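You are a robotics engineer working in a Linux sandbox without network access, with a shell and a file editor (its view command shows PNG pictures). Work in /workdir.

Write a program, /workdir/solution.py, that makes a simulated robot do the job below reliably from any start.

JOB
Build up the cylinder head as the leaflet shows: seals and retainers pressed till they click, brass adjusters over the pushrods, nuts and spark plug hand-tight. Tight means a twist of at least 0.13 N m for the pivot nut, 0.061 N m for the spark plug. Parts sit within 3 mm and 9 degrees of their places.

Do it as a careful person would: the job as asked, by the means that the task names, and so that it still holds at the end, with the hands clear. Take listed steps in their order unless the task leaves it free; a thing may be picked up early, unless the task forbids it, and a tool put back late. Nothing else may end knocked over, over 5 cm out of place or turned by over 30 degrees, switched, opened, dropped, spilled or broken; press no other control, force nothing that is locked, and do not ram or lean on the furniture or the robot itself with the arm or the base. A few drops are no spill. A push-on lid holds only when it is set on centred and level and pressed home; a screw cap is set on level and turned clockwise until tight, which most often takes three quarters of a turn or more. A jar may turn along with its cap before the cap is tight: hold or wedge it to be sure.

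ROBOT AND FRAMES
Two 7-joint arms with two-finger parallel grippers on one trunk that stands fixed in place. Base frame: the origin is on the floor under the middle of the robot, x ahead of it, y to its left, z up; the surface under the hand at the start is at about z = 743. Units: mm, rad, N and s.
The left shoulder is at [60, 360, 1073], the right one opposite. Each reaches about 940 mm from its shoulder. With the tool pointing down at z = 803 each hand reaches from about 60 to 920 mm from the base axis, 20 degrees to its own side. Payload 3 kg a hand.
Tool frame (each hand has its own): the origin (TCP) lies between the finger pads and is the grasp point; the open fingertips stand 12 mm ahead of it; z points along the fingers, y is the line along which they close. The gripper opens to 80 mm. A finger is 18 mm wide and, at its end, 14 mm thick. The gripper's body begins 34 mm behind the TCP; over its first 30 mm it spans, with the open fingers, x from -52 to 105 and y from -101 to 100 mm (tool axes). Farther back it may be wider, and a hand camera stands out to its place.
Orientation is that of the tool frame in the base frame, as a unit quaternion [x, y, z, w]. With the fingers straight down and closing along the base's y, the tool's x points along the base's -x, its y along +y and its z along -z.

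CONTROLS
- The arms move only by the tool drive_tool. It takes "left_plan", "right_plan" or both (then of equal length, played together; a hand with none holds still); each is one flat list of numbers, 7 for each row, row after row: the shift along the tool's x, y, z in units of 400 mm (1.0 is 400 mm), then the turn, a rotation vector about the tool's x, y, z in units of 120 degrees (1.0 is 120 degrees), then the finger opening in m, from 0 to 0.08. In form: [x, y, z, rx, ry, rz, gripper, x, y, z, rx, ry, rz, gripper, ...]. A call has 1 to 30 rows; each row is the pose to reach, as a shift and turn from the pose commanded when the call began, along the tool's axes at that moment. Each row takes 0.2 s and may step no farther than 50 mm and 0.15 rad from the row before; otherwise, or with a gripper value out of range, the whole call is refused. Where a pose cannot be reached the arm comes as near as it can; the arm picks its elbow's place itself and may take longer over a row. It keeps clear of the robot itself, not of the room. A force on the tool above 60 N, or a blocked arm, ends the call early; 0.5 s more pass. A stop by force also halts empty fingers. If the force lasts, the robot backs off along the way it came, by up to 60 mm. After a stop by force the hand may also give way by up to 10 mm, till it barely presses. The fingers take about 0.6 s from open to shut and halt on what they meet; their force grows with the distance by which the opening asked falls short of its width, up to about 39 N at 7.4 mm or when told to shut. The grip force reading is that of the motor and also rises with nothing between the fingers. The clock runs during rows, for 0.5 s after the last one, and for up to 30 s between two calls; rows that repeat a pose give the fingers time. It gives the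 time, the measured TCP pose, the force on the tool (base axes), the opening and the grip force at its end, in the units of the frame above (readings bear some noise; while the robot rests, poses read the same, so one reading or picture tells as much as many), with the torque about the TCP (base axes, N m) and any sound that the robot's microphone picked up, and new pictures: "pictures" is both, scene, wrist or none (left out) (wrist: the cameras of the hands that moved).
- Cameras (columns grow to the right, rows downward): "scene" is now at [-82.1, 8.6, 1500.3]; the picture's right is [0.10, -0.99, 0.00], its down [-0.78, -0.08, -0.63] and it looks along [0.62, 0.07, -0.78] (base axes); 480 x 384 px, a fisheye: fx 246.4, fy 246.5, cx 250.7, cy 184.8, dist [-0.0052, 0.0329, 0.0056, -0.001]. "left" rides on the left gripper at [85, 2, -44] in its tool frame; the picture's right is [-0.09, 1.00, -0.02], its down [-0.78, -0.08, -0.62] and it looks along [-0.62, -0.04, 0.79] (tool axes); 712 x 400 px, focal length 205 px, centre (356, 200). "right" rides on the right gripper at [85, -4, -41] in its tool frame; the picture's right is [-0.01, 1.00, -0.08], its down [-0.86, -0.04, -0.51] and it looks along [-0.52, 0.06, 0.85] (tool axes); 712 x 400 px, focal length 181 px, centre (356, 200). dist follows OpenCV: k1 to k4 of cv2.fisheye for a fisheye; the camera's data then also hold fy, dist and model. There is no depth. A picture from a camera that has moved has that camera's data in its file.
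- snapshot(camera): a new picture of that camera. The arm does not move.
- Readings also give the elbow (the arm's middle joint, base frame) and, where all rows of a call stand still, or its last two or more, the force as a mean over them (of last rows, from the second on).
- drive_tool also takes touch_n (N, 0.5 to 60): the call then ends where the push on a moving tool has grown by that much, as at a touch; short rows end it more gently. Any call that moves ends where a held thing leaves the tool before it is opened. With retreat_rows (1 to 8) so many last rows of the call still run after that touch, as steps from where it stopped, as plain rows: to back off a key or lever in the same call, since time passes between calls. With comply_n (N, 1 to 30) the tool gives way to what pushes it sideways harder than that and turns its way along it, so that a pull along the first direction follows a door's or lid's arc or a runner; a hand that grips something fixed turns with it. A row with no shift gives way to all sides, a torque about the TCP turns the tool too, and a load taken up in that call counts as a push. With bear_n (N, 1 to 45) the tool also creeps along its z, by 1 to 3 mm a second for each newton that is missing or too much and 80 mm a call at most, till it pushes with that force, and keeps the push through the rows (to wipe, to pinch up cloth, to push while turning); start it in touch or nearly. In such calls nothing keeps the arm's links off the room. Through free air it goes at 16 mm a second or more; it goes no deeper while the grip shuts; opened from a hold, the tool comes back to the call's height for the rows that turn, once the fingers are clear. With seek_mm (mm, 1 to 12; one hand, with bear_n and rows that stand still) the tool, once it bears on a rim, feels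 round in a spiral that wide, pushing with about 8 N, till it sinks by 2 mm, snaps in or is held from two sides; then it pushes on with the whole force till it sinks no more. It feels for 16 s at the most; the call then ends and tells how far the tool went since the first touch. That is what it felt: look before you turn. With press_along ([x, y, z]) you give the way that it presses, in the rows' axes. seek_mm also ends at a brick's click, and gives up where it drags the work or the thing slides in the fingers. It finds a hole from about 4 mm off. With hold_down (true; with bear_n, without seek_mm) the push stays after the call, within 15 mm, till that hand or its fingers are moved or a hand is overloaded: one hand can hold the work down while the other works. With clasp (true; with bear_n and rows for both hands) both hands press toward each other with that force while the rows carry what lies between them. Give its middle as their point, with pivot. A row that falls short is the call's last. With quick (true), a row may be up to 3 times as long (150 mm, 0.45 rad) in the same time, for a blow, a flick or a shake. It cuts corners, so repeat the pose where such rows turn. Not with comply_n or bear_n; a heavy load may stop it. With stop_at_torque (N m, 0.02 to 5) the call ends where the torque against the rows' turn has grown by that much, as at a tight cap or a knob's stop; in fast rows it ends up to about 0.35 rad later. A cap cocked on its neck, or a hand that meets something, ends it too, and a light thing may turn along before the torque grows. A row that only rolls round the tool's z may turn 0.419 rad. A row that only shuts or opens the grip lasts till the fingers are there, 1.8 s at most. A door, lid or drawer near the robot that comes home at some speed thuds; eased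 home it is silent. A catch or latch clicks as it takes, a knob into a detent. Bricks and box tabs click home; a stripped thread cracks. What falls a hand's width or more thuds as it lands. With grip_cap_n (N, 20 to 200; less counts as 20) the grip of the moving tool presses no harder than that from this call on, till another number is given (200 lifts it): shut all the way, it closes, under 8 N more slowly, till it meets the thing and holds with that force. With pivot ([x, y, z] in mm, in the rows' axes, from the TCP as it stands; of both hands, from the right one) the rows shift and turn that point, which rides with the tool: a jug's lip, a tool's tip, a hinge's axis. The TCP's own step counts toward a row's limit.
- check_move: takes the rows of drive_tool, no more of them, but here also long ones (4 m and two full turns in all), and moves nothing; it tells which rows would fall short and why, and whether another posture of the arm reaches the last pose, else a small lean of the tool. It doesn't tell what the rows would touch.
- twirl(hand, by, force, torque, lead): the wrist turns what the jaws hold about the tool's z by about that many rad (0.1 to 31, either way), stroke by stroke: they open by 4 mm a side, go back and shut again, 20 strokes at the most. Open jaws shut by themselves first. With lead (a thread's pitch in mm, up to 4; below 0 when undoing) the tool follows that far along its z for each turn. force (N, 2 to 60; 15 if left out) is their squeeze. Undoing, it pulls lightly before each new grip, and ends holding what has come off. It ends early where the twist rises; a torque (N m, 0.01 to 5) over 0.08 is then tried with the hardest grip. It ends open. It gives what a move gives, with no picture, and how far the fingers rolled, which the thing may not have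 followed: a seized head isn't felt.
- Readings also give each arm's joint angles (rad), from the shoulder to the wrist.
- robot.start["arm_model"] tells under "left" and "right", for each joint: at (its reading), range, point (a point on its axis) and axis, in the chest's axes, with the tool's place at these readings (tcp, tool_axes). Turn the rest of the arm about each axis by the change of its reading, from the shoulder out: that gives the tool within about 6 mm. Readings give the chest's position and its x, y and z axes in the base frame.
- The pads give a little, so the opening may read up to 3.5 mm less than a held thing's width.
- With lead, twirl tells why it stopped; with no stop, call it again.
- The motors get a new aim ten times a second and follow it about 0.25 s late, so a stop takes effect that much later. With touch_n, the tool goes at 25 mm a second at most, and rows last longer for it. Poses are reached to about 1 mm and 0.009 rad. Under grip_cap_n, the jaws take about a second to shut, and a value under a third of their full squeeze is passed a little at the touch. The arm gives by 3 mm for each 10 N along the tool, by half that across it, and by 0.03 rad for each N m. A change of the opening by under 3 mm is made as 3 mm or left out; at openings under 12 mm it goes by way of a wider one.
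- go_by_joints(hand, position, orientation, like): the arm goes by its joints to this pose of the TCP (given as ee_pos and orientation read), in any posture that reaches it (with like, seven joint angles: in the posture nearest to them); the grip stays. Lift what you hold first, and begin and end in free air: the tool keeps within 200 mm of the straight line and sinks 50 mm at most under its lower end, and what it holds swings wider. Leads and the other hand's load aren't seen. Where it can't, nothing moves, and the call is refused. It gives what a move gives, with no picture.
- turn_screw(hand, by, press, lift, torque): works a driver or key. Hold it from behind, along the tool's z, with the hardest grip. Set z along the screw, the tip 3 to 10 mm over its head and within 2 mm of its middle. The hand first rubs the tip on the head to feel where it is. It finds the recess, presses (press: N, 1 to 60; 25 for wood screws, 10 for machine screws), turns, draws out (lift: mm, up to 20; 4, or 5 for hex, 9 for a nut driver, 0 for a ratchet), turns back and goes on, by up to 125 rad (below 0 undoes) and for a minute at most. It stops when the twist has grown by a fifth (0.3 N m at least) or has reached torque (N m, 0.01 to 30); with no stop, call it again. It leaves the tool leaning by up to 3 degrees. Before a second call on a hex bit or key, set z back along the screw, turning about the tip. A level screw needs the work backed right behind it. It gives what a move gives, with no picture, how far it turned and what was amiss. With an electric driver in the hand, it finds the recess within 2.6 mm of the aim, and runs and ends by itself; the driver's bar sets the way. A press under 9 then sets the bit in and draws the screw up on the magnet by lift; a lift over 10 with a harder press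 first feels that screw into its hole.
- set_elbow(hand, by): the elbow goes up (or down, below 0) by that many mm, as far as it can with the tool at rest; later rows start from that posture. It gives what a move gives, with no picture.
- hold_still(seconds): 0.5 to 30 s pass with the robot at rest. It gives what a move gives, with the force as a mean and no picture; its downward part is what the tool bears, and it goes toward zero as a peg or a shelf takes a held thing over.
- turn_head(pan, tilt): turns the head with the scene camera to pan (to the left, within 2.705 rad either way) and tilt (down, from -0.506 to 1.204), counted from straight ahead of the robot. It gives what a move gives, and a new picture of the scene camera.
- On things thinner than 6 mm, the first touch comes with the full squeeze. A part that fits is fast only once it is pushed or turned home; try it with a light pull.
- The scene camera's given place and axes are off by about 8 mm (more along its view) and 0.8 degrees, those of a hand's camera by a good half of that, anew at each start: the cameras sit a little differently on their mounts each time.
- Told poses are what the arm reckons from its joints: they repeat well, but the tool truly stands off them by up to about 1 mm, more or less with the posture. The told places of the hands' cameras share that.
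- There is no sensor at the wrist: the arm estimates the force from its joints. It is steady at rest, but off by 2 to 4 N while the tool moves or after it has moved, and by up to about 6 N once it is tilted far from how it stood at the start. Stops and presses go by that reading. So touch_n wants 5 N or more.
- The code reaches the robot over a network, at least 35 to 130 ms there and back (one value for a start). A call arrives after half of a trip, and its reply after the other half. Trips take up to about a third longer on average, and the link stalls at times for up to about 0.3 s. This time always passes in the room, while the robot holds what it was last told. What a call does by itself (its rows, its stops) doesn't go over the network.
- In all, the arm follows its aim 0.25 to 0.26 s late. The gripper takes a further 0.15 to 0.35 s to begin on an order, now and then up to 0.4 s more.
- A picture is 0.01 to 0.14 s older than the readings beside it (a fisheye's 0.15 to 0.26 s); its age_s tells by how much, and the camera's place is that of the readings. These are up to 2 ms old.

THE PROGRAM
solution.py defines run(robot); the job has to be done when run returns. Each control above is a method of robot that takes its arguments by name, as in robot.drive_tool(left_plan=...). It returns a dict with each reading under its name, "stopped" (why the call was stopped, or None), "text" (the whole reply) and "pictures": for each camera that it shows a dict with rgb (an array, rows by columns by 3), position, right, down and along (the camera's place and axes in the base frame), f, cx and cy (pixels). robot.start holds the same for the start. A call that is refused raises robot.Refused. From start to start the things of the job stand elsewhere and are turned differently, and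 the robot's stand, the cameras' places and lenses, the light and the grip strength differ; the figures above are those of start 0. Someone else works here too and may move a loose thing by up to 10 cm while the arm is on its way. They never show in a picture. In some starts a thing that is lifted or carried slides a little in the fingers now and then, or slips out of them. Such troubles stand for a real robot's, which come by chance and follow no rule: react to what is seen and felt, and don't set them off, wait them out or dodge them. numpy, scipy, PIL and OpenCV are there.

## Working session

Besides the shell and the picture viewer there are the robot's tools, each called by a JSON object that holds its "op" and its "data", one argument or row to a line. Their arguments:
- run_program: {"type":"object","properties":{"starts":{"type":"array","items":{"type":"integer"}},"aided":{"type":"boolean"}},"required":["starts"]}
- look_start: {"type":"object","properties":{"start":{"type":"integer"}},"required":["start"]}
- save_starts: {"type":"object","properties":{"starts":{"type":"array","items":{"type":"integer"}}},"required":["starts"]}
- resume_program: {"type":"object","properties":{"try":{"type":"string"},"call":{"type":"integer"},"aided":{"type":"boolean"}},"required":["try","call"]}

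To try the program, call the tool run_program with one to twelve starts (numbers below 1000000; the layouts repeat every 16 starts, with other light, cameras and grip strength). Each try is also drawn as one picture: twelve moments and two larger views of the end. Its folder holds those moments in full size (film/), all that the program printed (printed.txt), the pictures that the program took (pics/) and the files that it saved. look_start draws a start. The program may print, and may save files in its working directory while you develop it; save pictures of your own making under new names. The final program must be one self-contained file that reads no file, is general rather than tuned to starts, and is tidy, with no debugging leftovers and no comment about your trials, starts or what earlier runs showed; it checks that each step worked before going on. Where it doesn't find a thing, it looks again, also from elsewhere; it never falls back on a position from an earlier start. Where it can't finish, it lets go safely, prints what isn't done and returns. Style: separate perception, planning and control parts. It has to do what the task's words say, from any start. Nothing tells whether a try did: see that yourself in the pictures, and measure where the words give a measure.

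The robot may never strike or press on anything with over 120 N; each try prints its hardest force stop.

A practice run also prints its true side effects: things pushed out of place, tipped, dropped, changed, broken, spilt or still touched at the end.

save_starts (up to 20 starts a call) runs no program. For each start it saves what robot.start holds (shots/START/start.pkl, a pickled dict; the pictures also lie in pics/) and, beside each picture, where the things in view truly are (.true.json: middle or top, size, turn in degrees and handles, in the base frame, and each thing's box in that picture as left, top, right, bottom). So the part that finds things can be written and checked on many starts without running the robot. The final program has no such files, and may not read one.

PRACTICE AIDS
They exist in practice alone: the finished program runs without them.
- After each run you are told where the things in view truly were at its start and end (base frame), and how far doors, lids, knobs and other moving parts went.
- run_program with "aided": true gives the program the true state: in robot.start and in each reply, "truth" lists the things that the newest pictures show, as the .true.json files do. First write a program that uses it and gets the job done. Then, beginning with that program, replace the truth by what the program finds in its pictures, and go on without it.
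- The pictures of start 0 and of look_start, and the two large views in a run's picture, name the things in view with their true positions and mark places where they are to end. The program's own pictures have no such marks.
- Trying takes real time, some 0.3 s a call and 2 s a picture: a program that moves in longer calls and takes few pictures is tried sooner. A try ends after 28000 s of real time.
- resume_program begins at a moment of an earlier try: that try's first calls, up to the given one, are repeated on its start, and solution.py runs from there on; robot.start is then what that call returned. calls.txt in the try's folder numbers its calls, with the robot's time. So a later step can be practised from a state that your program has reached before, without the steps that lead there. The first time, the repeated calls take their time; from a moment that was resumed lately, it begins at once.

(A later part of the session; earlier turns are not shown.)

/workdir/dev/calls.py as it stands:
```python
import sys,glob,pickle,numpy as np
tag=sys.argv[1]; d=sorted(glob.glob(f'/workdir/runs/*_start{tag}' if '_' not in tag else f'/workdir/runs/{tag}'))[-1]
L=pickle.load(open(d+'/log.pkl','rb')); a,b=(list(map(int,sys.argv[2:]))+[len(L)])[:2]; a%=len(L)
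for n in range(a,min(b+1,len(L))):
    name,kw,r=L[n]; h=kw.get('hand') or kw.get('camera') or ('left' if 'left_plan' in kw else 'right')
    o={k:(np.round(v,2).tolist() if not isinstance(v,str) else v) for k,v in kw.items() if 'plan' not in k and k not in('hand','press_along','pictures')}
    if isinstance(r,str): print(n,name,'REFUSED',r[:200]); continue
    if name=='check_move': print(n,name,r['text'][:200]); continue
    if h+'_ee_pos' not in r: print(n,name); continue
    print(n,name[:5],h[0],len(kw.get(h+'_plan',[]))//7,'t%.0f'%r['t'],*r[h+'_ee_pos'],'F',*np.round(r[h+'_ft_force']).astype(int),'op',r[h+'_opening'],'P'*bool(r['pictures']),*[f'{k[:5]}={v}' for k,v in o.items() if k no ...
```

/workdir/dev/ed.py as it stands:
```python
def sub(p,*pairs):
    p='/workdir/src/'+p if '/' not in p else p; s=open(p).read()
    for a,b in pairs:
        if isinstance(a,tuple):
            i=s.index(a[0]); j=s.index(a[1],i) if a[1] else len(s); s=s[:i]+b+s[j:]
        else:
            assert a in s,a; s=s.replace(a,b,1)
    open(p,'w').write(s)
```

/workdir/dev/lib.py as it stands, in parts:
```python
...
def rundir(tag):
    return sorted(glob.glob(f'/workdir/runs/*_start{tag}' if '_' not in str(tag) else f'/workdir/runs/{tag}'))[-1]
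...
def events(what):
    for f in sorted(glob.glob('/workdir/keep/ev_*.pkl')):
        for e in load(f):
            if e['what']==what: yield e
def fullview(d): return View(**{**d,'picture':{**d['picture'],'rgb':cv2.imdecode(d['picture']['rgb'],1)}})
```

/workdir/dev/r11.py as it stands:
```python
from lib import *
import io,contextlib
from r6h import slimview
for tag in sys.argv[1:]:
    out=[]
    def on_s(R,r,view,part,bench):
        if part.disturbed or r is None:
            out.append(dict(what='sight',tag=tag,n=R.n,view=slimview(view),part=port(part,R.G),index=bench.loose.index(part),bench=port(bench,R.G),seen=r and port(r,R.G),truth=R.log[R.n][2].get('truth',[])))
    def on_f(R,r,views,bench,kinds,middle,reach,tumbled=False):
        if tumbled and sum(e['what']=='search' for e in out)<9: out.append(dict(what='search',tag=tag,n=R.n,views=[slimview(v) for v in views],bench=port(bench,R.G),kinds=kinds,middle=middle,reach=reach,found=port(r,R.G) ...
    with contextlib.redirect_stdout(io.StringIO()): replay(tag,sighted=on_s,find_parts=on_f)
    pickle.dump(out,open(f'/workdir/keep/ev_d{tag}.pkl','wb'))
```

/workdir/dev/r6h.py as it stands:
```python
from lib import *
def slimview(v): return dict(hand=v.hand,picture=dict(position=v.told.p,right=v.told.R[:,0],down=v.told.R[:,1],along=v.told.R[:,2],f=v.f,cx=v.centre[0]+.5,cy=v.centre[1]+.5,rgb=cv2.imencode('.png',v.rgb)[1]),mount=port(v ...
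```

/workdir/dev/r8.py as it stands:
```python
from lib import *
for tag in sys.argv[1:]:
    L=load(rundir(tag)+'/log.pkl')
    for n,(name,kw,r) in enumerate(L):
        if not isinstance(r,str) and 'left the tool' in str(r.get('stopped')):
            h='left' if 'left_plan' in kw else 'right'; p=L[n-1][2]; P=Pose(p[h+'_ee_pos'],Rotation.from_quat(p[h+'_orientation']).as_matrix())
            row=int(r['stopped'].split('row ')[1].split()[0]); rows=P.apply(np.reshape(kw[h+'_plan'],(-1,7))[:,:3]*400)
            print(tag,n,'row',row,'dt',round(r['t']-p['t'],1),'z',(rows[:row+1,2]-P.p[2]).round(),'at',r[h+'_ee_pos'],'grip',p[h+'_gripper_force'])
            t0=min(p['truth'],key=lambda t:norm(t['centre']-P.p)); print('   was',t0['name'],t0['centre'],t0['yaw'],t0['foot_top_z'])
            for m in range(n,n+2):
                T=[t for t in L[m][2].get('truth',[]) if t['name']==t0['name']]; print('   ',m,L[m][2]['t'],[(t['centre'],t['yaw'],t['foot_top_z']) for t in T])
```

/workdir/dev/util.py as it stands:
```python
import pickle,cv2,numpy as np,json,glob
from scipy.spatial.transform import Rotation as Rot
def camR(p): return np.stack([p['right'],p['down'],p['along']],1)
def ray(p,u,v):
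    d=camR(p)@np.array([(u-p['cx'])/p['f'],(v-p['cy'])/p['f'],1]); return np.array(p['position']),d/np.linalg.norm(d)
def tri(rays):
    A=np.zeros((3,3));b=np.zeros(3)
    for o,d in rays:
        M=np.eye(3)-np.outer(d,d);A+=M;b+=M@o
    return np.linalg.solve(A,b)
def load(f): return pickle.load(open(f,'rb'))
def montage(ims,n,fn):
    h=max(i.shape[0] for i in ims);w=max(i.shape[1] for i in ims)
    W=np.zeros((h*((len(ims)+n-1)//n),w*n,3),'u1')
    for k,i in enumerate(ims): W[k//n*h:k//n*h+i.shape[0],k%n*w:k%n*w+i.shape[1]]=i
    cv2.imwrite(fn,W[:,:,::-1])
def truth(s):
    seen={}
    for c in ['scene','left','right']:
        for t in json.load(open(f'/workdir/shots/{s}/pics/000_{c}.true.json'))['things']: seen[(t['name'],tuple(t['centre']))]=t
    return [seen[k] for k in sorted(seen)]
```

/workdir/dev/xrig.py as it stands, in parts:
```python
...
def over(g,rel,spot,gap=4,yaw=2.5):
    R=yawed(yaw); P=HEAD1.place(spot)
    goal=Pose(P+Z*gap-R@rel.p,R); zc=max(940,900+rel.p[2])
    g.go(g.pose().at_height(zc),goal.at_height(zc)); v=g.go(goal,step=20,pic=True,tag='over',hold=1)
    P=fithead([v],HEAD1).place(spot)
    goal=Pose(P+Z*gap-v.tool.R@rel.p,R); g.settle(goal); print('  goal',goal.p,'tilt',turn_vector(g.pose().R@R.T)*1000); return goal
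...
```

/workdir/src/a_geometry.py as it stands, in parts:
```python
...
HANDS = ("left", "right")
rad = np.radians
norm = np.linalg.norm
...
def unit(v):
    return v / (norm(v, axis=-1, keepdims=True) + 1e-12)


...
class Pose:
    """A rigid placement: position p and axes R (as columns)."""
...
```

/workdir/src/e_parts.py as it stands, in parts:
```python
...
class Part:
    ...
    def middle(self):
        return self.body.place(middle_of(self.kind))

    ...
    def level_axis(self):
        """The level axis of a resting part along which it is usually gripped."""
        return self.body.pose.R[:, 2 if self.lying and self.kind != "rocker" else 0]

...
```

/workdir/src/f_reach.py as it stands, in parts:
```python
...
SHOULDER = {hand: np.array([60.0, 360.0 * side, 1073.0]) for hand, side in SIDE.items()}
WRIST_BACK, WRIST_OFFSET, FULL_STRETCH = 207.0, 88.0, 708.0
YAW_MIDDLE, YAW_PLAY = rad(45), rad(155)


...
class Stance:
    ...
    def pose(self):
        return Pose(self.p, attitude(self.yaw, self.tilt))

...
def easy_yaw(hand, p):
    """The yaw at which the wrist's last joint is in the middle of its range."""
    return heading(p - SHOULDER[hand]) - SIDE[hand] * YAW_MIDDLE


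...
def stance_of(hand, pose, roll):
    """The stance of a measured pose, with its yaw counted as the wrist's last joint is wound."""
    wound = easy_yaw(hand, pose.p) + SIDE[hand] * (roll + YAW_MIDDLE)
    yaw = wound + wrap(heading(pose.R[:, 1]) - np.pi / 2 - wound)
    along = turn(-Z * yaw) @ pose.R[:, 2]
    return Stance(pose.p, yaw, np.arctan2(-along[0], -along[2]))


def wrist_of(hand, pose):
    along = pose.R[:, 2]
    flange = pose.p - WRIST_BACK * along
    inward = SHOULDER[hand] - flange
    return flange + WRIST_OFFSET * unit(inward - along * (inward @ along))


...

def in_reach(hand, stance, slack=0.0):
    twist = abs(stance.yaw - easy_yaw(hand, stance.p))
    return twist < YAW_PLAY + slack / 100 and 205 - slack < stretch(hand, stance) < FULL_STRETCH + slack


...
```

View /workdir/v/a.png

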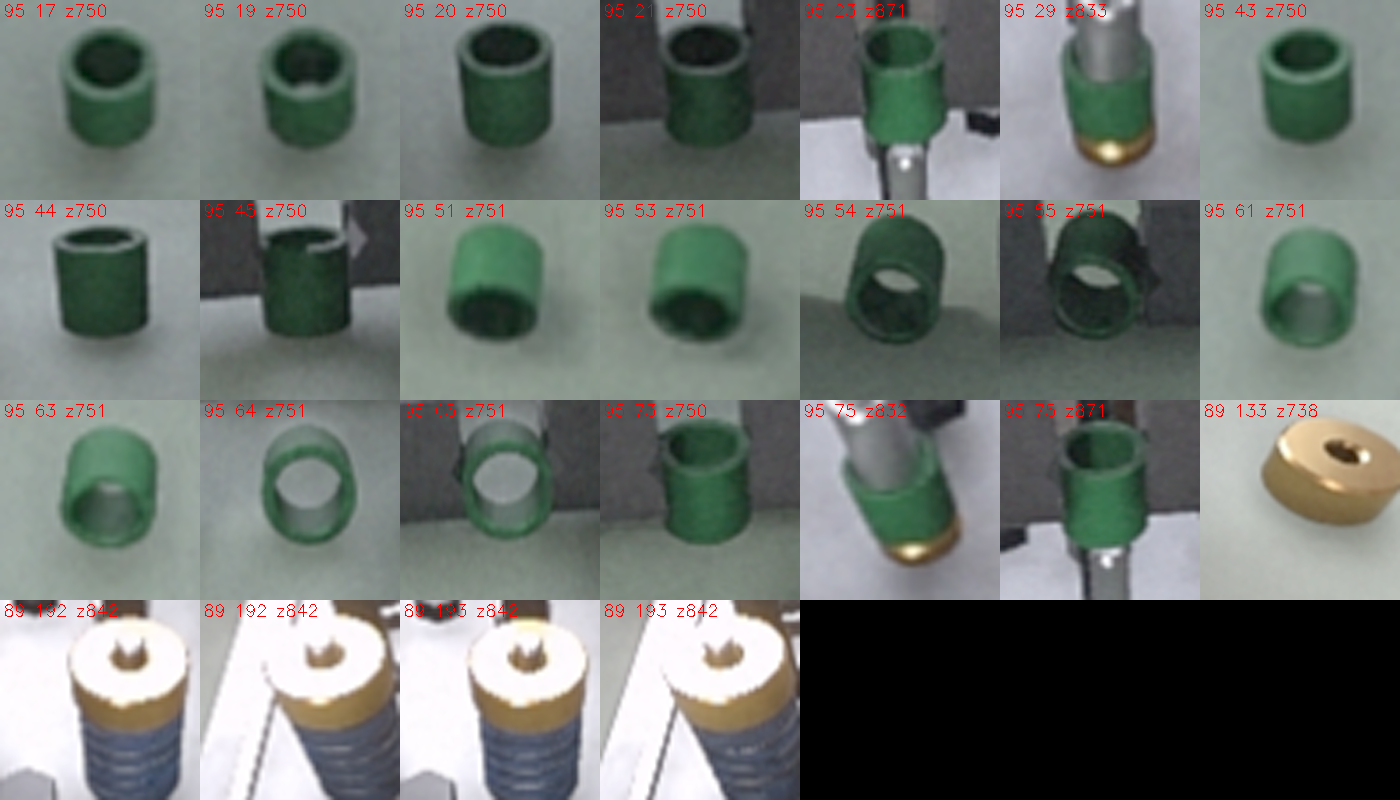

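```bash
cd /workdir/dev && python3 calls.py 88 393 404 | cut -c1-200; python3 calls.py 89 0 | grep -n "snap \|60 N\|above" | cut -c1-150; python3 - <<'EOF'
from lib import *
L=load(rundir(88)+'/log.pkl'); m=L[0][2]['arm_model']['left']
for j in m['joints'] if 'joints' in m else m: print(j)
for n in range(396,404):
    r=L[n][2]
    if 'right_joint angles' in r: print(n,r['right_joint angles'],r['right_elbow'],r['left_joint angles'])
print(L[402][2]['text'][:600])
EOF
python3 calls.py 92 58 72 | cut -c1-200
```

```text
393 drive l 4 t1129 724.7 -22.8 895.2 F 0 0 1 op 50.4 P   
394 drive l 19 t1134 327.8 538.8 1108.6 F 3 1 -1 op 50.4    
395 check_move every row is in reach
396 drive r 23 t1140 626.4 -309.2 849.7 F 2 -2 0 op 30.0    
397 drive r 6 t1142 681.0 -268.5 802.4 F 2 -1 -2 op 30.0 P   
398 drive r 15 t1146 680.1 -268.3 752.0 F 2 -1 -1 op 30.0 P   
399 drive r 2 t1147 680.0 -268.3 752.1 F 2 -2 -1 op 10.3 P   
400 drive r 14 t1151 684.3 -247.8 881.1 F 2 -2 0 op 0.0   thud 
401 drive r 4 t1153 684.3 -247.7 881.1 F 2 -1 0 op 0.0    
402 drive r 23 t1154 680.0 -247.9 885.0 F 3 -1 -2 op 79.6    
403 drive r 3 t1156 678.4 -248.8 887.9 F 2 -1 -2 op 79.6 P   
404 drive r 24 t1156 678.4 -248.6 887.8 F 2 -1 -1 op 79.6 P   
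43:42 drive l 1 t122 569.2 141.6 838.3 F -1 1 10 op 9.2   snap 
64:63 drive l 1 t162 578.7 101.3 838.2 F -4 4 16 op 9.3   snap 
160:159 drive r 8 t338 568.2 141.8 851.4 F 0 0 0 op 19.8  TOUCH snap 
307:306 drive r 3 t511 578.3 101.4 858.7 F 1 0 1 op 11.5  the force on the tool passed its limit at 60 N (the readings  
421:420 drive r 3 t640 578.2 101.6 858.5 F -1 0 3 op 11.7  the force on the tool passed its limit at 60 N (the readings  
at
range
point
axis
slides
tcp
tool_axes
396 [0.141, 0.412, -0.169, 2.197, -1.744, 0.063, -1.175] [260.9, -346.0, 1330.0] [-0.325, -0.778, -0.222, 2.649, -0.162, 1.258, -0.435]
397 [-0.332, 0.742, 0.384, 1.826, -2.578, 0.014, -0.979] [325.1, -419.0, 1253.8] [-0.325, -0.775, -0.222, 2.648, -0.162, 1.258, -0.435]
398 [-0.44, 0.895, 0.489, 1.798, -2.576, 0.103, -1.119] [341.0, -448.8, 1213.0] [-0.325, -0.775, -0.222, 2.648, -0.162, 1.258, -0.435]
399 [-0.44, 0.895, 0.489, 1.798, -2.576, 0.103, -1.119] [341.2, -448.8, 1213.9] [-0.325, -0.775, -0.222, 2.648, -0.162, 1.258, -0.435]
400 [0.773, 0.826, -0.873, 1.644, -2.176, -0.56, -0.447] [296.1, -217.9, 1248.1] [-0.325, -0.777, -0.222, 2.648, -0.162, 1.258, -0.435]
401 [0.782, 0.831, -0.881, 1.642, -2.182, -0.562, -0.438] [296.1, -215.9, 1247.0] [-0.325, -0.777, -0.222, 2.648, -0.162, 1.258, -0.435]
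402 [0.66, 0.794, -0.595, 1.48, -2.85, -0.578, 0.393] [304.0, -228.9, 1246.1] [-0.325, -0.777, -0.222, 2.648, -0.162, 1.258, -0.435]
403 [0.663, 0.78, -0.607, 1.497, -2.822, -0.571, 0.429] [302.1, -231.0, 1250.0] [-0.325, -0.777, -0.222, 2.648, -0.162, 1.258, -0.435]
t: 1154.5
left_ee_pos: [327.9, 539.0, 1108.9]
left_orientation: [0.0, 1.0, 0.001, 0.002]
left_ft_force: [1.8, -0.9, 2.4]
left_torque: [0.15, 0.22, 0.04]
left_opening: 50.4
left_gripper_force: 0.0
left_joint angles: [-0.325, -0.777, -0.222, 2.648, -0.162, 1.258, -0.435]
left_elbow: [-101.0, 325.1, 1355.0]
right_ee_pos: [680.0, -247.9, 885.0]
right_orientation: [0.962, -0.148, 0.227, 0.033]
right_ft_force: [2.8, -1.4, -2.1]
right_torque: [0.02, 0.12, 0.11]
right_opening: 79.6
right_gripper_force: 0.2
right_joint angles: [0.66, 0.794, -0.595, 1.48, -2.85, -0.578, 0.393]
right_elbow: [304.0, -228.
58 check_move every row is in reach
59 drive l 14 t150 718.0 263.2 799.9 F -1 1 2 op 31.0 P   
60 drive l 14 t154 719.3 262.9 750.1 F 0 -1 0 op 31.0 P   
61 drive l 2 t155 719.2 263.0 749.9 F 0 -1 -1 op 11.9 P   
62 drive l 27 t161 569.6 210.8 796.2 F 0 0 -1 op 11.9    
63 drive l 5 t163 557.1 206.3 767.6 F -1 -1 0 op 11.9    
64 drive l 11 t166 555.8 206.5 747.2 F 0 -1 0 op 11.9  TOUCH  
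65 drive l 2 t167 555.8 206.5 747.2 F 0 0 0 op 23.0    
66 drive l 4 t169 556.0 206.6 784.4 F 0 -1 -2 op 23.0    
67 check_move every row is in reach
68 drive l 13 t173 565.0 205.6 796.5 F -2 2 0 op 31.0 P   
69 set_e l 0 t175 565.3 206.0 796.2 F -1 0 0 op 31.0  by=250   
70 snapshot
71 drive l 15 t179 559.4 204.3 747.0 F 0 1 0 op 31.0 P   
72 drive l 2 t180 559.5 204.4 747.0 F 0 1 -1 op 11.9 P   
```

```bash
cd /workdir/dev && python3 - <<'EOF'
from lib import *
L=load(rundir(88)+'/log.pkl')
for h in HANDS:
    m=L[0][2]['arm_model'][h]
    for k,v in m.items(): print(h,k,np.round(v,2).tolist())
for tag,h,rg in ((88,'right',range(394,404)),(92,'left',range(59,80))):
  L=load(rundir(tag)+'/log.pkl')
  for n in rg:
    r=L[n][2]
    if h+'_joint angles' in r:
        P=Pose(r[h+'_ee_pos'],Rotation.from_quat(r[h+'_orientation']).as_matrix()); s=stance_of(h,P,r[h+'_joint angles'][6])
        print(n,P.p,np.degrees([s.yaw,s.tilt,easy_yaw(h,s.p)]).round(),r[h+'_joint angles'])
EOF
```

```text
left at [0.35, -0.12, 0.09, 2.12, 0.01, 1.14, 0.43]
left range [[-2.86, 2.86], [-1.73, 1.73], [-2.86, 2.86], [0.1, 3.04], [-2.86, 2.86], [-0.58, 3.12], [-3.65, 2.08]]
left point [[60.0, 360.0, 0.0], [60.0, 360.0, 0.0], [24.2, 373.0, 313.7], [98.4, 338.2, 323.6], [445.8, 176.8, 237.0], [445.8, 176.8, 237.0], [525.7, 139.9, 130.0]]
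left axis [[0.0, 0.0, -1.0], [0.34, 0.94, 0.0], [0.11, -0.04, -0.99], [0.42, 0.91, 0.01], [-0.82, 0.38, 0.42], [0.42, 0.91, -0.0], [0.0, 0.0, 1.0]]Traceback (most recent call last):
  File "<stdin>", line 5, in <module>
    return _wrapfunc(a, 'round', decimals=decimals, out=out)
    return _wrapit(obj, method, *args, **kwds)
    result = getattr(arr, method)(*args, **kwds)
numpy._core._exceptions._UFuncOutputCastingError: Cannot cast ufunc 'multiply' output from dtype('float64') to dtype('bool') with casting rule 'same_kind'
```

```bash
cd /workdir/dev && python3 - <<'EOF'
from lib import *
L=load(rundir(88)+'/log.pkl')
m=L[0][2]['arm_model']['left']; print(m['tcp'],m['tool_axes']); print(L[0][2]['arm_model']['right']['range'])
for tag,h,rg in ((88,'right',range(394,404)),(92,'left',range(59,80))):
  L=load(rundir(tag)+'/log.pkl')
  for n in rg:
    r=L[n][2]
    if h+'_joint angles' in r:
        P=Pose(r[h+'_ee_pos'],Rotation.from_quat(r[h+'_orientation']).as_matrix()); s=stance_of(h,P,r[h+'_joint angles'][6])
        print(n,P.p,np.degrees([s.yaw,s.tilt,easy_yaw(h,s.p)]).round(),r[h+'_joint angles'])
EOF
```

```text
[525.7, 139.9, 30.0] [[-1.0, -0.0007, 0.0003], [-0.0007, 1.0, -0.0001], [-0.0003, -0.0001, -1.0]]
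[[-2.86234, 2.86234], [-1.72788, 1.72788], [-2.86234, 2.86234], [0.10472, 3.03687], [-2.86234, 2.86234], [-0.57596, 3.12414], [-3.64774, 2.07694]]
394 [ 329.9 -539.4 1110.3] [-0. -0. 11.] [-0.339, -0.766, -0.208, 2.641, -0.154, 1.258, -0.44]
396 [ 626.4 -309.2  849.7] [166.  32.  50.] [0.141, 0.412, -0.169, 2.197, -1.744, 0.063, -1.175]
397 [ 681.  -268.5  802.4] [196.  38.  53.] [-0.332, 0.742, 0.384, 1.826, -2.578, 0.014, -0.979]
398 [ 680.1 -268.3  752. ] [197.  38.  53.] [-0.44, 0.895, 0.489, 1.798, -2.576, 0.103, -1.119]
399 [ 680.  -268.3  752.1] [197.  38.  53.] [-0.44, 0.895, 0.489, 1.798, -2.576, 0.103, -1.119]
400 [ 684.3 -247.8  881.1] [176.  28.  55.] [0.773, 0.826, -0.873, 1.644, -2.176, -0.56, -0.447]
401 [ 684.3 -247.7  881.1] [176.  28.  55.] [0.782, 0.831, -0.881, 1.642, -2.182, -0.562, -0.438]
402 [ 680.  -247.9  885. ] [163.  27.  55.] [0.66, 0.794, -0.595, 1.48, -2.85, -0.578, 0.393]
403 [ 678.4 -248.8  887.9] [159.  26.  55.] [0.663, 0.78, -0.607, 1.497, -2.822, -0.571, 0.429]
59 [718.  263.2 799.9] [ -4. -18. -53.] [0.134, 0.675, 0.002, 1.969, -0.133, 0.183, 0.188]
60 [719.3 262.9 750.1] [ -9. -18. -53.] [0.086, 0.799, 0.044, 1.915, -0.15, 0.113, 0.101]
61 [719.2 263.  749.9] [ -9. -18. -53.] [0.086, 0.799, 0.044, 1.915, -0.15, 0.112, 0.101]
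62 [569.6 210.8 796.2] [-170.   40.  -61.] [0.164, 0.454, 0.105, 2.278, -2.218, 0.393, -0.574]
63 [557.1 206.3 767.6] [-184.   45.  -62.] [0.082, 0.517, 0.201, 2.302, -2.705, 0.496, -0.332]
64 [555.8 206.5 747.2] [-184.   45.  -62.] [0.082, 0.572, 0.204, 2.286, -2.726, 0.534, -0.316]
65 [555.8 206.5 747.2] [-184.   45.  -62.] [0.082, 0.572, 0.204, 2.286, -2.726, 0.534, -0.316]
66 [556.  206.6 784.4] [-184.   45.  -62.] [0.082, 0.469, 0.201, 2.32, -2.686, 0.464, -0.347]
68 [565.  205.6 796.5] [-184.  -18.  -62.] [-0.483, 0.742, 0.782, 2.016, -0.546, 0.972, -2.581]
69 [565.3 206.  796.2] [-184.  -18.  -62.] [0.211, 0.541, 0.068, 2.042, 0.042, 0.867, -2.974]
71 [559.4 204.3 747. ] [-179.  -18.  -62.] [0.209, 0.642, 0.072, 2.035, 0.058, 0.77, -2.908]
72 [559.5 204.4 747. ] [-179.  -18.  -62.] [0.209, 0.642, 0.072, 2.035, 0.058, 0.77, -2.908]
73 [559.4 204.9 765.7] [-184.   45.  -62.] [-0.436, 0.651, 0.658, 2.334, -2.627, 0.625, -0.679]
74 [559.6 205.8 747.7] [-184.   45.  -62.] [-0.421, 0.703, 0.637, 2.313, -2.655, 0.654, -0.672]
75 [559.7 205.8 747.7] [-184.   45.  -62.] [-0.421, 0.703, 0.637, 2.313, -2.655, 0.654, -0.672]
76 [559.8 205.6 785.5] [-184.   45.  -62.] [-0.438, 0.588, 0.667, 2.347, -2.592, 0.583, -0.681]
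```

```bash
cd /workdir/dev && cat > x.py <<'EOF'
from ed import sub
sub('f_reach.py',
('''WRIST_BACK, WRIST_OFFSET, FULL_STRETCH = 207.0, 88.0, 708.0
''','''WRIST_BACK, WRIST_OFFSET, FULL_STRETCH = 207.0, 88.0, 708.0
UPPER_ARM, FOREARM, FOREARM_CRANK = 326.6, 392.8, rad(12.1)
'''),
('''def in_reach(''','''def wrist_bend(hand, stance):
    """How far the hand is bent down from the line of the forearm; a straight wrist is apt to flip over."""
    line = wrist_of(hand, stance.pose) - SHOULDER[hand]
    outward, length, along = unit(line * [1, 1, 0]), norm(line), stance.pose.R[:, 2]
    rise = np.arccos(min((length ** 2 + FOREARM ** 2 - UPPER_ARM ** 2) / (2 * length * FOREARM), 1))
    return np.arcsin(line[2] / length) - rise - FOREARM_CRANK + np.pi / 2 - np.arctan2(along @ outward, -along[2])


def in_reach('''))
EOF
python3 x.py; cat > r15.py <<'EOF'
from lib import *
rows=[]
for d in sorted(glob.glob('/workdir/runs/01[5-9]_*/log.pkl')):
    L=load(d); flipped=None; m=9
    for n,(name,kw,r) in enumerate(L):
        if name!='drive_tool' or isinstance(r,str): continue
        h='left' if 'left_plan' in kw else 'right'; j=r[h+'_joint angles']
        P=Pose(r[h+'_ee_pos'],Rotation.from_quat(r[h+'_orientation']).as_matrix()); s=stance_of(h,P,j[6]); b=wrist_bend(h,s)
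        rows.append((b,j[4],j[5],j[2],s.tilt)); 
        if b<m: m=b; at=(n,h,round(np.degrees(s.tilt)),round(j[4],1),round(j[5],2))
        if abs(j[4])>1.7 and not flipped: flipped=n
    if m<0.2 or flipped: print(d.split('/')[-2],'min bend %.2f'%m,at,'flipped',flipped)
A=np.array(rows)
for lo in np.arange(-.6,.8,.1):
    k=(A[:,0]>lo)&(A[:,0]<lo+.1)
    if k.any(): print('%.1f'%lo,k.sum(),'upright',(k&(abs(A[:,4])<.05)).sum(),'j5 max %.1f'%abs(A[k,1]).max(),'j6',np.percentile(A[k,2],[0,50,100]).round(2))
EOF
python3 r15.py; cat t9.py par.sh
```

```text
016_start48 min bend -0.04 (266, 'left', -52, -0.6, 0.22) flipped None
016_start49 min bend 0.05 (95, 'left', -18, -1.3, 0.39) flipped None
016_start50 min bend -0.68 (227, 'right', -52, 2.8, 0.29) flipped 219
016_start54 min bend -0.70 (261, 'right', -52, 2.3, 0.29) flipped 257
016_start55 min bend 0.18 (18, 'right', 0, -0.4, 0.21) flipped None
016_start57 min bend -0.49 (233, 'right', -52, -0.6, -0.41) flipped None
016_start59 min bend -0.20 (256, 'left', -52, -0.5, 0.05) flipped None
016_start63 min bend -1.06 (194, 'right', 38, -2.9, 0.52) flipped 192
017_start49 min bend 0.15 (68, 'right', 0, -0.2, 0.16) flipped None
017_start51 min bend -0.66 (235, 'right', -52, -0.3, -0.57) flipped None
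017_start55 min bend 0.19 (19, 'right', 0, -0.4, 0.21) flipped None
017_start61 min bend -0.11 (275, 'left', 38, -1.6, 0.65) flipped None
017_start62 min bend -0.85 (267, 'right', -52, 2.7, 0.47) flipped 260
017_start64 min bend -0.76 (256, 'right', -52, 2.5, 0.34) flipped 253
017_start68 min bend -0.70 (237, 'right', -52, 2.6, 0.53) flipped 234
017_start72 min bend -0.49 (212, 'right', 38, -2.6, 0.11) flipped 209
018_start77 min bend -0.14 (140, 'left', -18, -1.4, 0.09) flipped None
018_start78 min bend 0.05 (222, 'right', 0, -0.0, 0.05) flipped None
018_start79 min bend 0.05 (266, 'left', -18, 0.6, 0.1) flipped None
018_start80 min bend -0.03 (396, 'left', -52, -0.1, 0.16) flipped None
018_start84 min bend -0.71 (340, 'right', -52, 2.6, 0.49) flipped 336
018_start86 min bend -0.05 (177, 'right', -18, -1.0, 0.06) flipped None
018_start90 min bend -0.74 (332, 'right', -52, 2.4, 0.36) flipped 222
019_start81 min bend 0.02 (83, 'left', 0, -0.2, 0.02) flipped None
019_start83 min bend -0.66 (332, 'right', -52, -0.0, -0.54) flipped None
019_start85 min bend 0.12 (104, 'left', -18, -0.3, 0.14) flipped None
019_start87 min bend 0.10 (81, 'left', -18, -0.3, 0.11) flipped None
019_start88 min bend -0.49 (399, 'right', 38, -2.6, 0.1) flipped 114
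019_start89 min bend -1.07 (98, 'left', 45, -2.9, 0.69) flipped 94
019_start91 min bend 0.14 (21, 'left', 0, 0.1, 0.14) flipped None
019_start92 min bend -0.89 (64, 'left', 45, -2.7, 0.53) flipped 62
019_start94 min bend -0.55 (351, 'left', 38, -2.1, 0.51) flipped 350
019_start95 min bend -0.34 (44, 'right', -18, 0.5, -0.36) flipped None
-0.6 6 upright 0 j5 max 2.5 j6 [-0.49  0.27  0.51]
-0.5 30 upright 0 j5 max 2.6 j6 [-0.48  0.01  0.94]
-0.4 5 upright 0 j5 max 2.5 j6 [-0.36 -0.35 -0.03]
-0.3 14 upright 0 j5 max 2.0 j6 [-0.28  0.07  1.03]
-0.2 13 upright 2 j5 max 1.7 j6 [-0.09  0.13  0.72]
-0.1 49 upright 6 j5 max 1.6 j6 [-0.08  0.17  0.68]
-0.0 65 upright 29 j5 max 2.2 j6 [-0.56  0.09  0.66]
0.1 183 upright 122 j5 max 2.9 j6 [-0.58  0.16  0.72]
0.2 260 upright 229 j5 max 1.3 j6 [0.2  0.25 0.78]
0.3 314 upright 236 j5 max 1.4 j6 [0.3  0.36 1.01]
0.4 269 upright 189 j5 max 1.4 j6 [0.4  0.46 1.04]
0.5 964 upright 866 j5 max 1.3 j6 [0.5  0.58 1.19]
0.6 1615 upright 1527 j5 max 1.3 j6 [0.6  0.66 1.24]
0.7 1344 upright 1261 j5 max 1.0 j6 [0.7  0.75 1.12]
from lib import *
def load_bench(s):
    V,h,r,l=load_scene(s); b=Bench(h,r,l); f=f'/tmp/bench{s}.pkl'
    if not os.path.exists(f):
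        C=b.colours(V); b.table=find_table(C,h); F=Finder(C,b,h.pose.p,(300,520))
        for k in ('plug','rocker','spring','retainer','seal','nut'): b.loose+=F.find(k,1 if k=='plug' else 2,b.loose,[ON_SIDE if k=='plug' else np.eye(3)])
        b.loose+=find_standing_rods(V,b,r.pose.p,(45,120))[:2]
        pickle.dump((b.table.solids[0].corners,b.table.pose.p,b.table.pose.R,[(p.kind,p.body.pose.p,p.body.pose.R) for p in b.loose]),open(f,'wb'))
    c,p,R,L=load(f); b.table=Body([Prism(c,-1,0)],Pose(p,R)); b.loose=[Part(k,Body(SHAPES[k],Pose(p,R),h.scale)) for k,p,R in L]
    return b,{v.hand:v.tool.inverse()@v.camera() for v in V[:2]}
if __name__=='__main__':
  for s in map(int,sys.argv[1:]):
    b,cams=load_bench(s); act='right'; out=[]; f=heading(b.head.pose.R[:,0]); print(s,len(b.loose),end=': ')
    rodp=[p for p in b.loose if p.kind=='pushrod'][0]; rods=list(Planner(b,cams,rodp,act).rod_grasps(rodp))
    D=lambda g,st:'%s%.0f/%.0f>%.0f'%(g.hand[0].upper(),np.degrees(g.stance.yaw-f),np.degrees(g.stance.tilt),np.degrees(st.yaw-f))+('*' if g.opening<g.width+10 else '')+('W' if g.width>30 else '')
    for k,F in FITTINGS.items():
        for spot,p in zip(F.spots,[p for p in b.loose if p.kind==k]):
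            t=time.time(); P=Planner(b,cams,p,act); w=next(P.direct_ways(p,spot),None)
            if w:
                act=w[0].hand; o=k[:3]+' '+D(*w)
                if not P.room.route(act,w[0].stance,w[1],w[0].width,w[0].held) or not P.room.route(act,rest_stance(act),w[0].stance,40): o+=' NOROUTE'
            else:
                w=next(P.relay_ways(p,spot),None); o='[%s %s '%(k[:3],b.head.local(p.middle)[:2].round())
                if w: o+='relay '+D(*w)+str(b.head.local(w[1].p)[:2].round())+']'
                else:
                    rod,st=next(((g,st) for g in rods for st in [P.rake_stroke(p,g.hand,g.held)] if st),(0,0)); o+='NONE]' if not st else '%.0f'%np.degrees(rod.stance.tilt)+'rake %s yaw %.0f dir %.0f]'%(rod.hand,np.degrees(st[0].yaw-f),np.degrees(heading(st[1].p-st[0].p)-f))
            dt=time.time()-t; out.append(o+(' (%.0fs)'%dt if dt>1.5 else ''))
            b.loose.remove(p); b.fitted.append(seated_part(b.head,k,spot,F.final))
    print(', '.join(o for o in out if '[' in o or 'NO' in o or '(' in o))
#!/bin/bash
# par.sh script args... : split args over two processes
export OMP_NUM_THREADS=1 OPENBLAS_NUM_THREADS=1; cd /workdir/dev; f=$1; shift; n=$(( ($#+1)/2 ))
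python3 $f "${@:1:$n}" > /tmp/o1 2>&1 & python3 $f "${@:$((n+1))}" > /tmp/o2 2>&1; wait; cat /tmp/o1 /tmp/o2
```

```bash
cd /workdir/dev && python3 r8.py 81 87 2>&1 | cut -c1-220; (python3 r11.py 81 88 &) ; python3 r11.py 87 91; sleep 5; python3 - <<'EOF'
from lib import *
ims=[]; seen=set()
for e in events('search'):
    if 'pushrod' in e['kinds']:
        print(e['tag'],e['n'],len(e['views']),[(p.kind,p.middle.round(),p.level_axis.round(2)) for p in e['found']])
        if e['tag'] not in seen: seen.add(e['tag']); ims+=[cv2.resize(fullview(v).rgb[::-1,::-1][:,56:-56],None,fx=.8,fy=.8) for v in e['views'][:3]]
montage(ims,3,'/workdir/v/a.png')
EOF
```

```text
81 182 row 8 dt 2.7 z [15. 15. 15. 15. 15. 15. 15. 15. 15.] at [571.4, -120.1, 869.6] grip 55.8
   was pushrod [618.0, 114.0, 814.0] 95.0 [768.0, 861.0]
    182 397.4 [([592.0, -122.0, 739.0], 173.0, [735.0, 742.0])]
    183 402.6 [([592.0, -122.0, 738.0], 173.0, [735.0, 742.0])]
87 62 row 11 dt 2.8 z [ 12.  35.  47.  47.  47.  47.  47.  59.  82. 117. 140. 152.] at [528.7, -78.8, 891.1] grip 57.0
   was stem seal [486.0, -17.0, 743.0] 51.0 [738.0, 749.0]
    62 163.7 [([528.0, -78.0, 743.0], 42.0, [738.0, 749.0])]
    63 165.2 [([528.0, -78.0, 743.0], 42.0, [738.0, 749.0]), ([605.0, -132.0, 831.0], 144.0, [825.0, 837.0])]
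87 220 row 16 dt 3.9 z [ 12.  36.  48.  48.  47.  47.  47.  61.  89. 102. 102. 103. 104. 104. 105. 105.] at [657.0, -141.3, 933.2] grip 57.0
   was pushrod [635.0, -381.0, 788.0] 82.0 [742.0, 834.0]
    220 488.2 [([649.0, -156.0, 828.0], -154.0, [820.0, 836.0]), ([627.0, -432.0, 788.0], 81.0, [742.0, 834.0])]
    221 489.7 [([649.0, -156.0, 828.0], -154.0, [820.0, 836.0]), ([627.0, -432.0, 788.0], 81.0, [742.0, 834.0])]
81 188 3 [('pushrod', array([ 592., -124.,  740.]), array([0.12, 0.99, 0.  ]))]
84 212 3 [('pushrod', array([ 742., -347.,  746.]), array([-0.94,  0.34,  0.  ]))]
87 223 3 []
87 241 12 [('pushrod', array([ 529., -666.,  741.]), array([ 0.99, -0.14,  0.  ]))]
87 261 3 []
87 275 12 []
91 157 3 [('pushrod', array([595., 176., 758.]), array([-0.17,  0.99,  0.  ]))]
```

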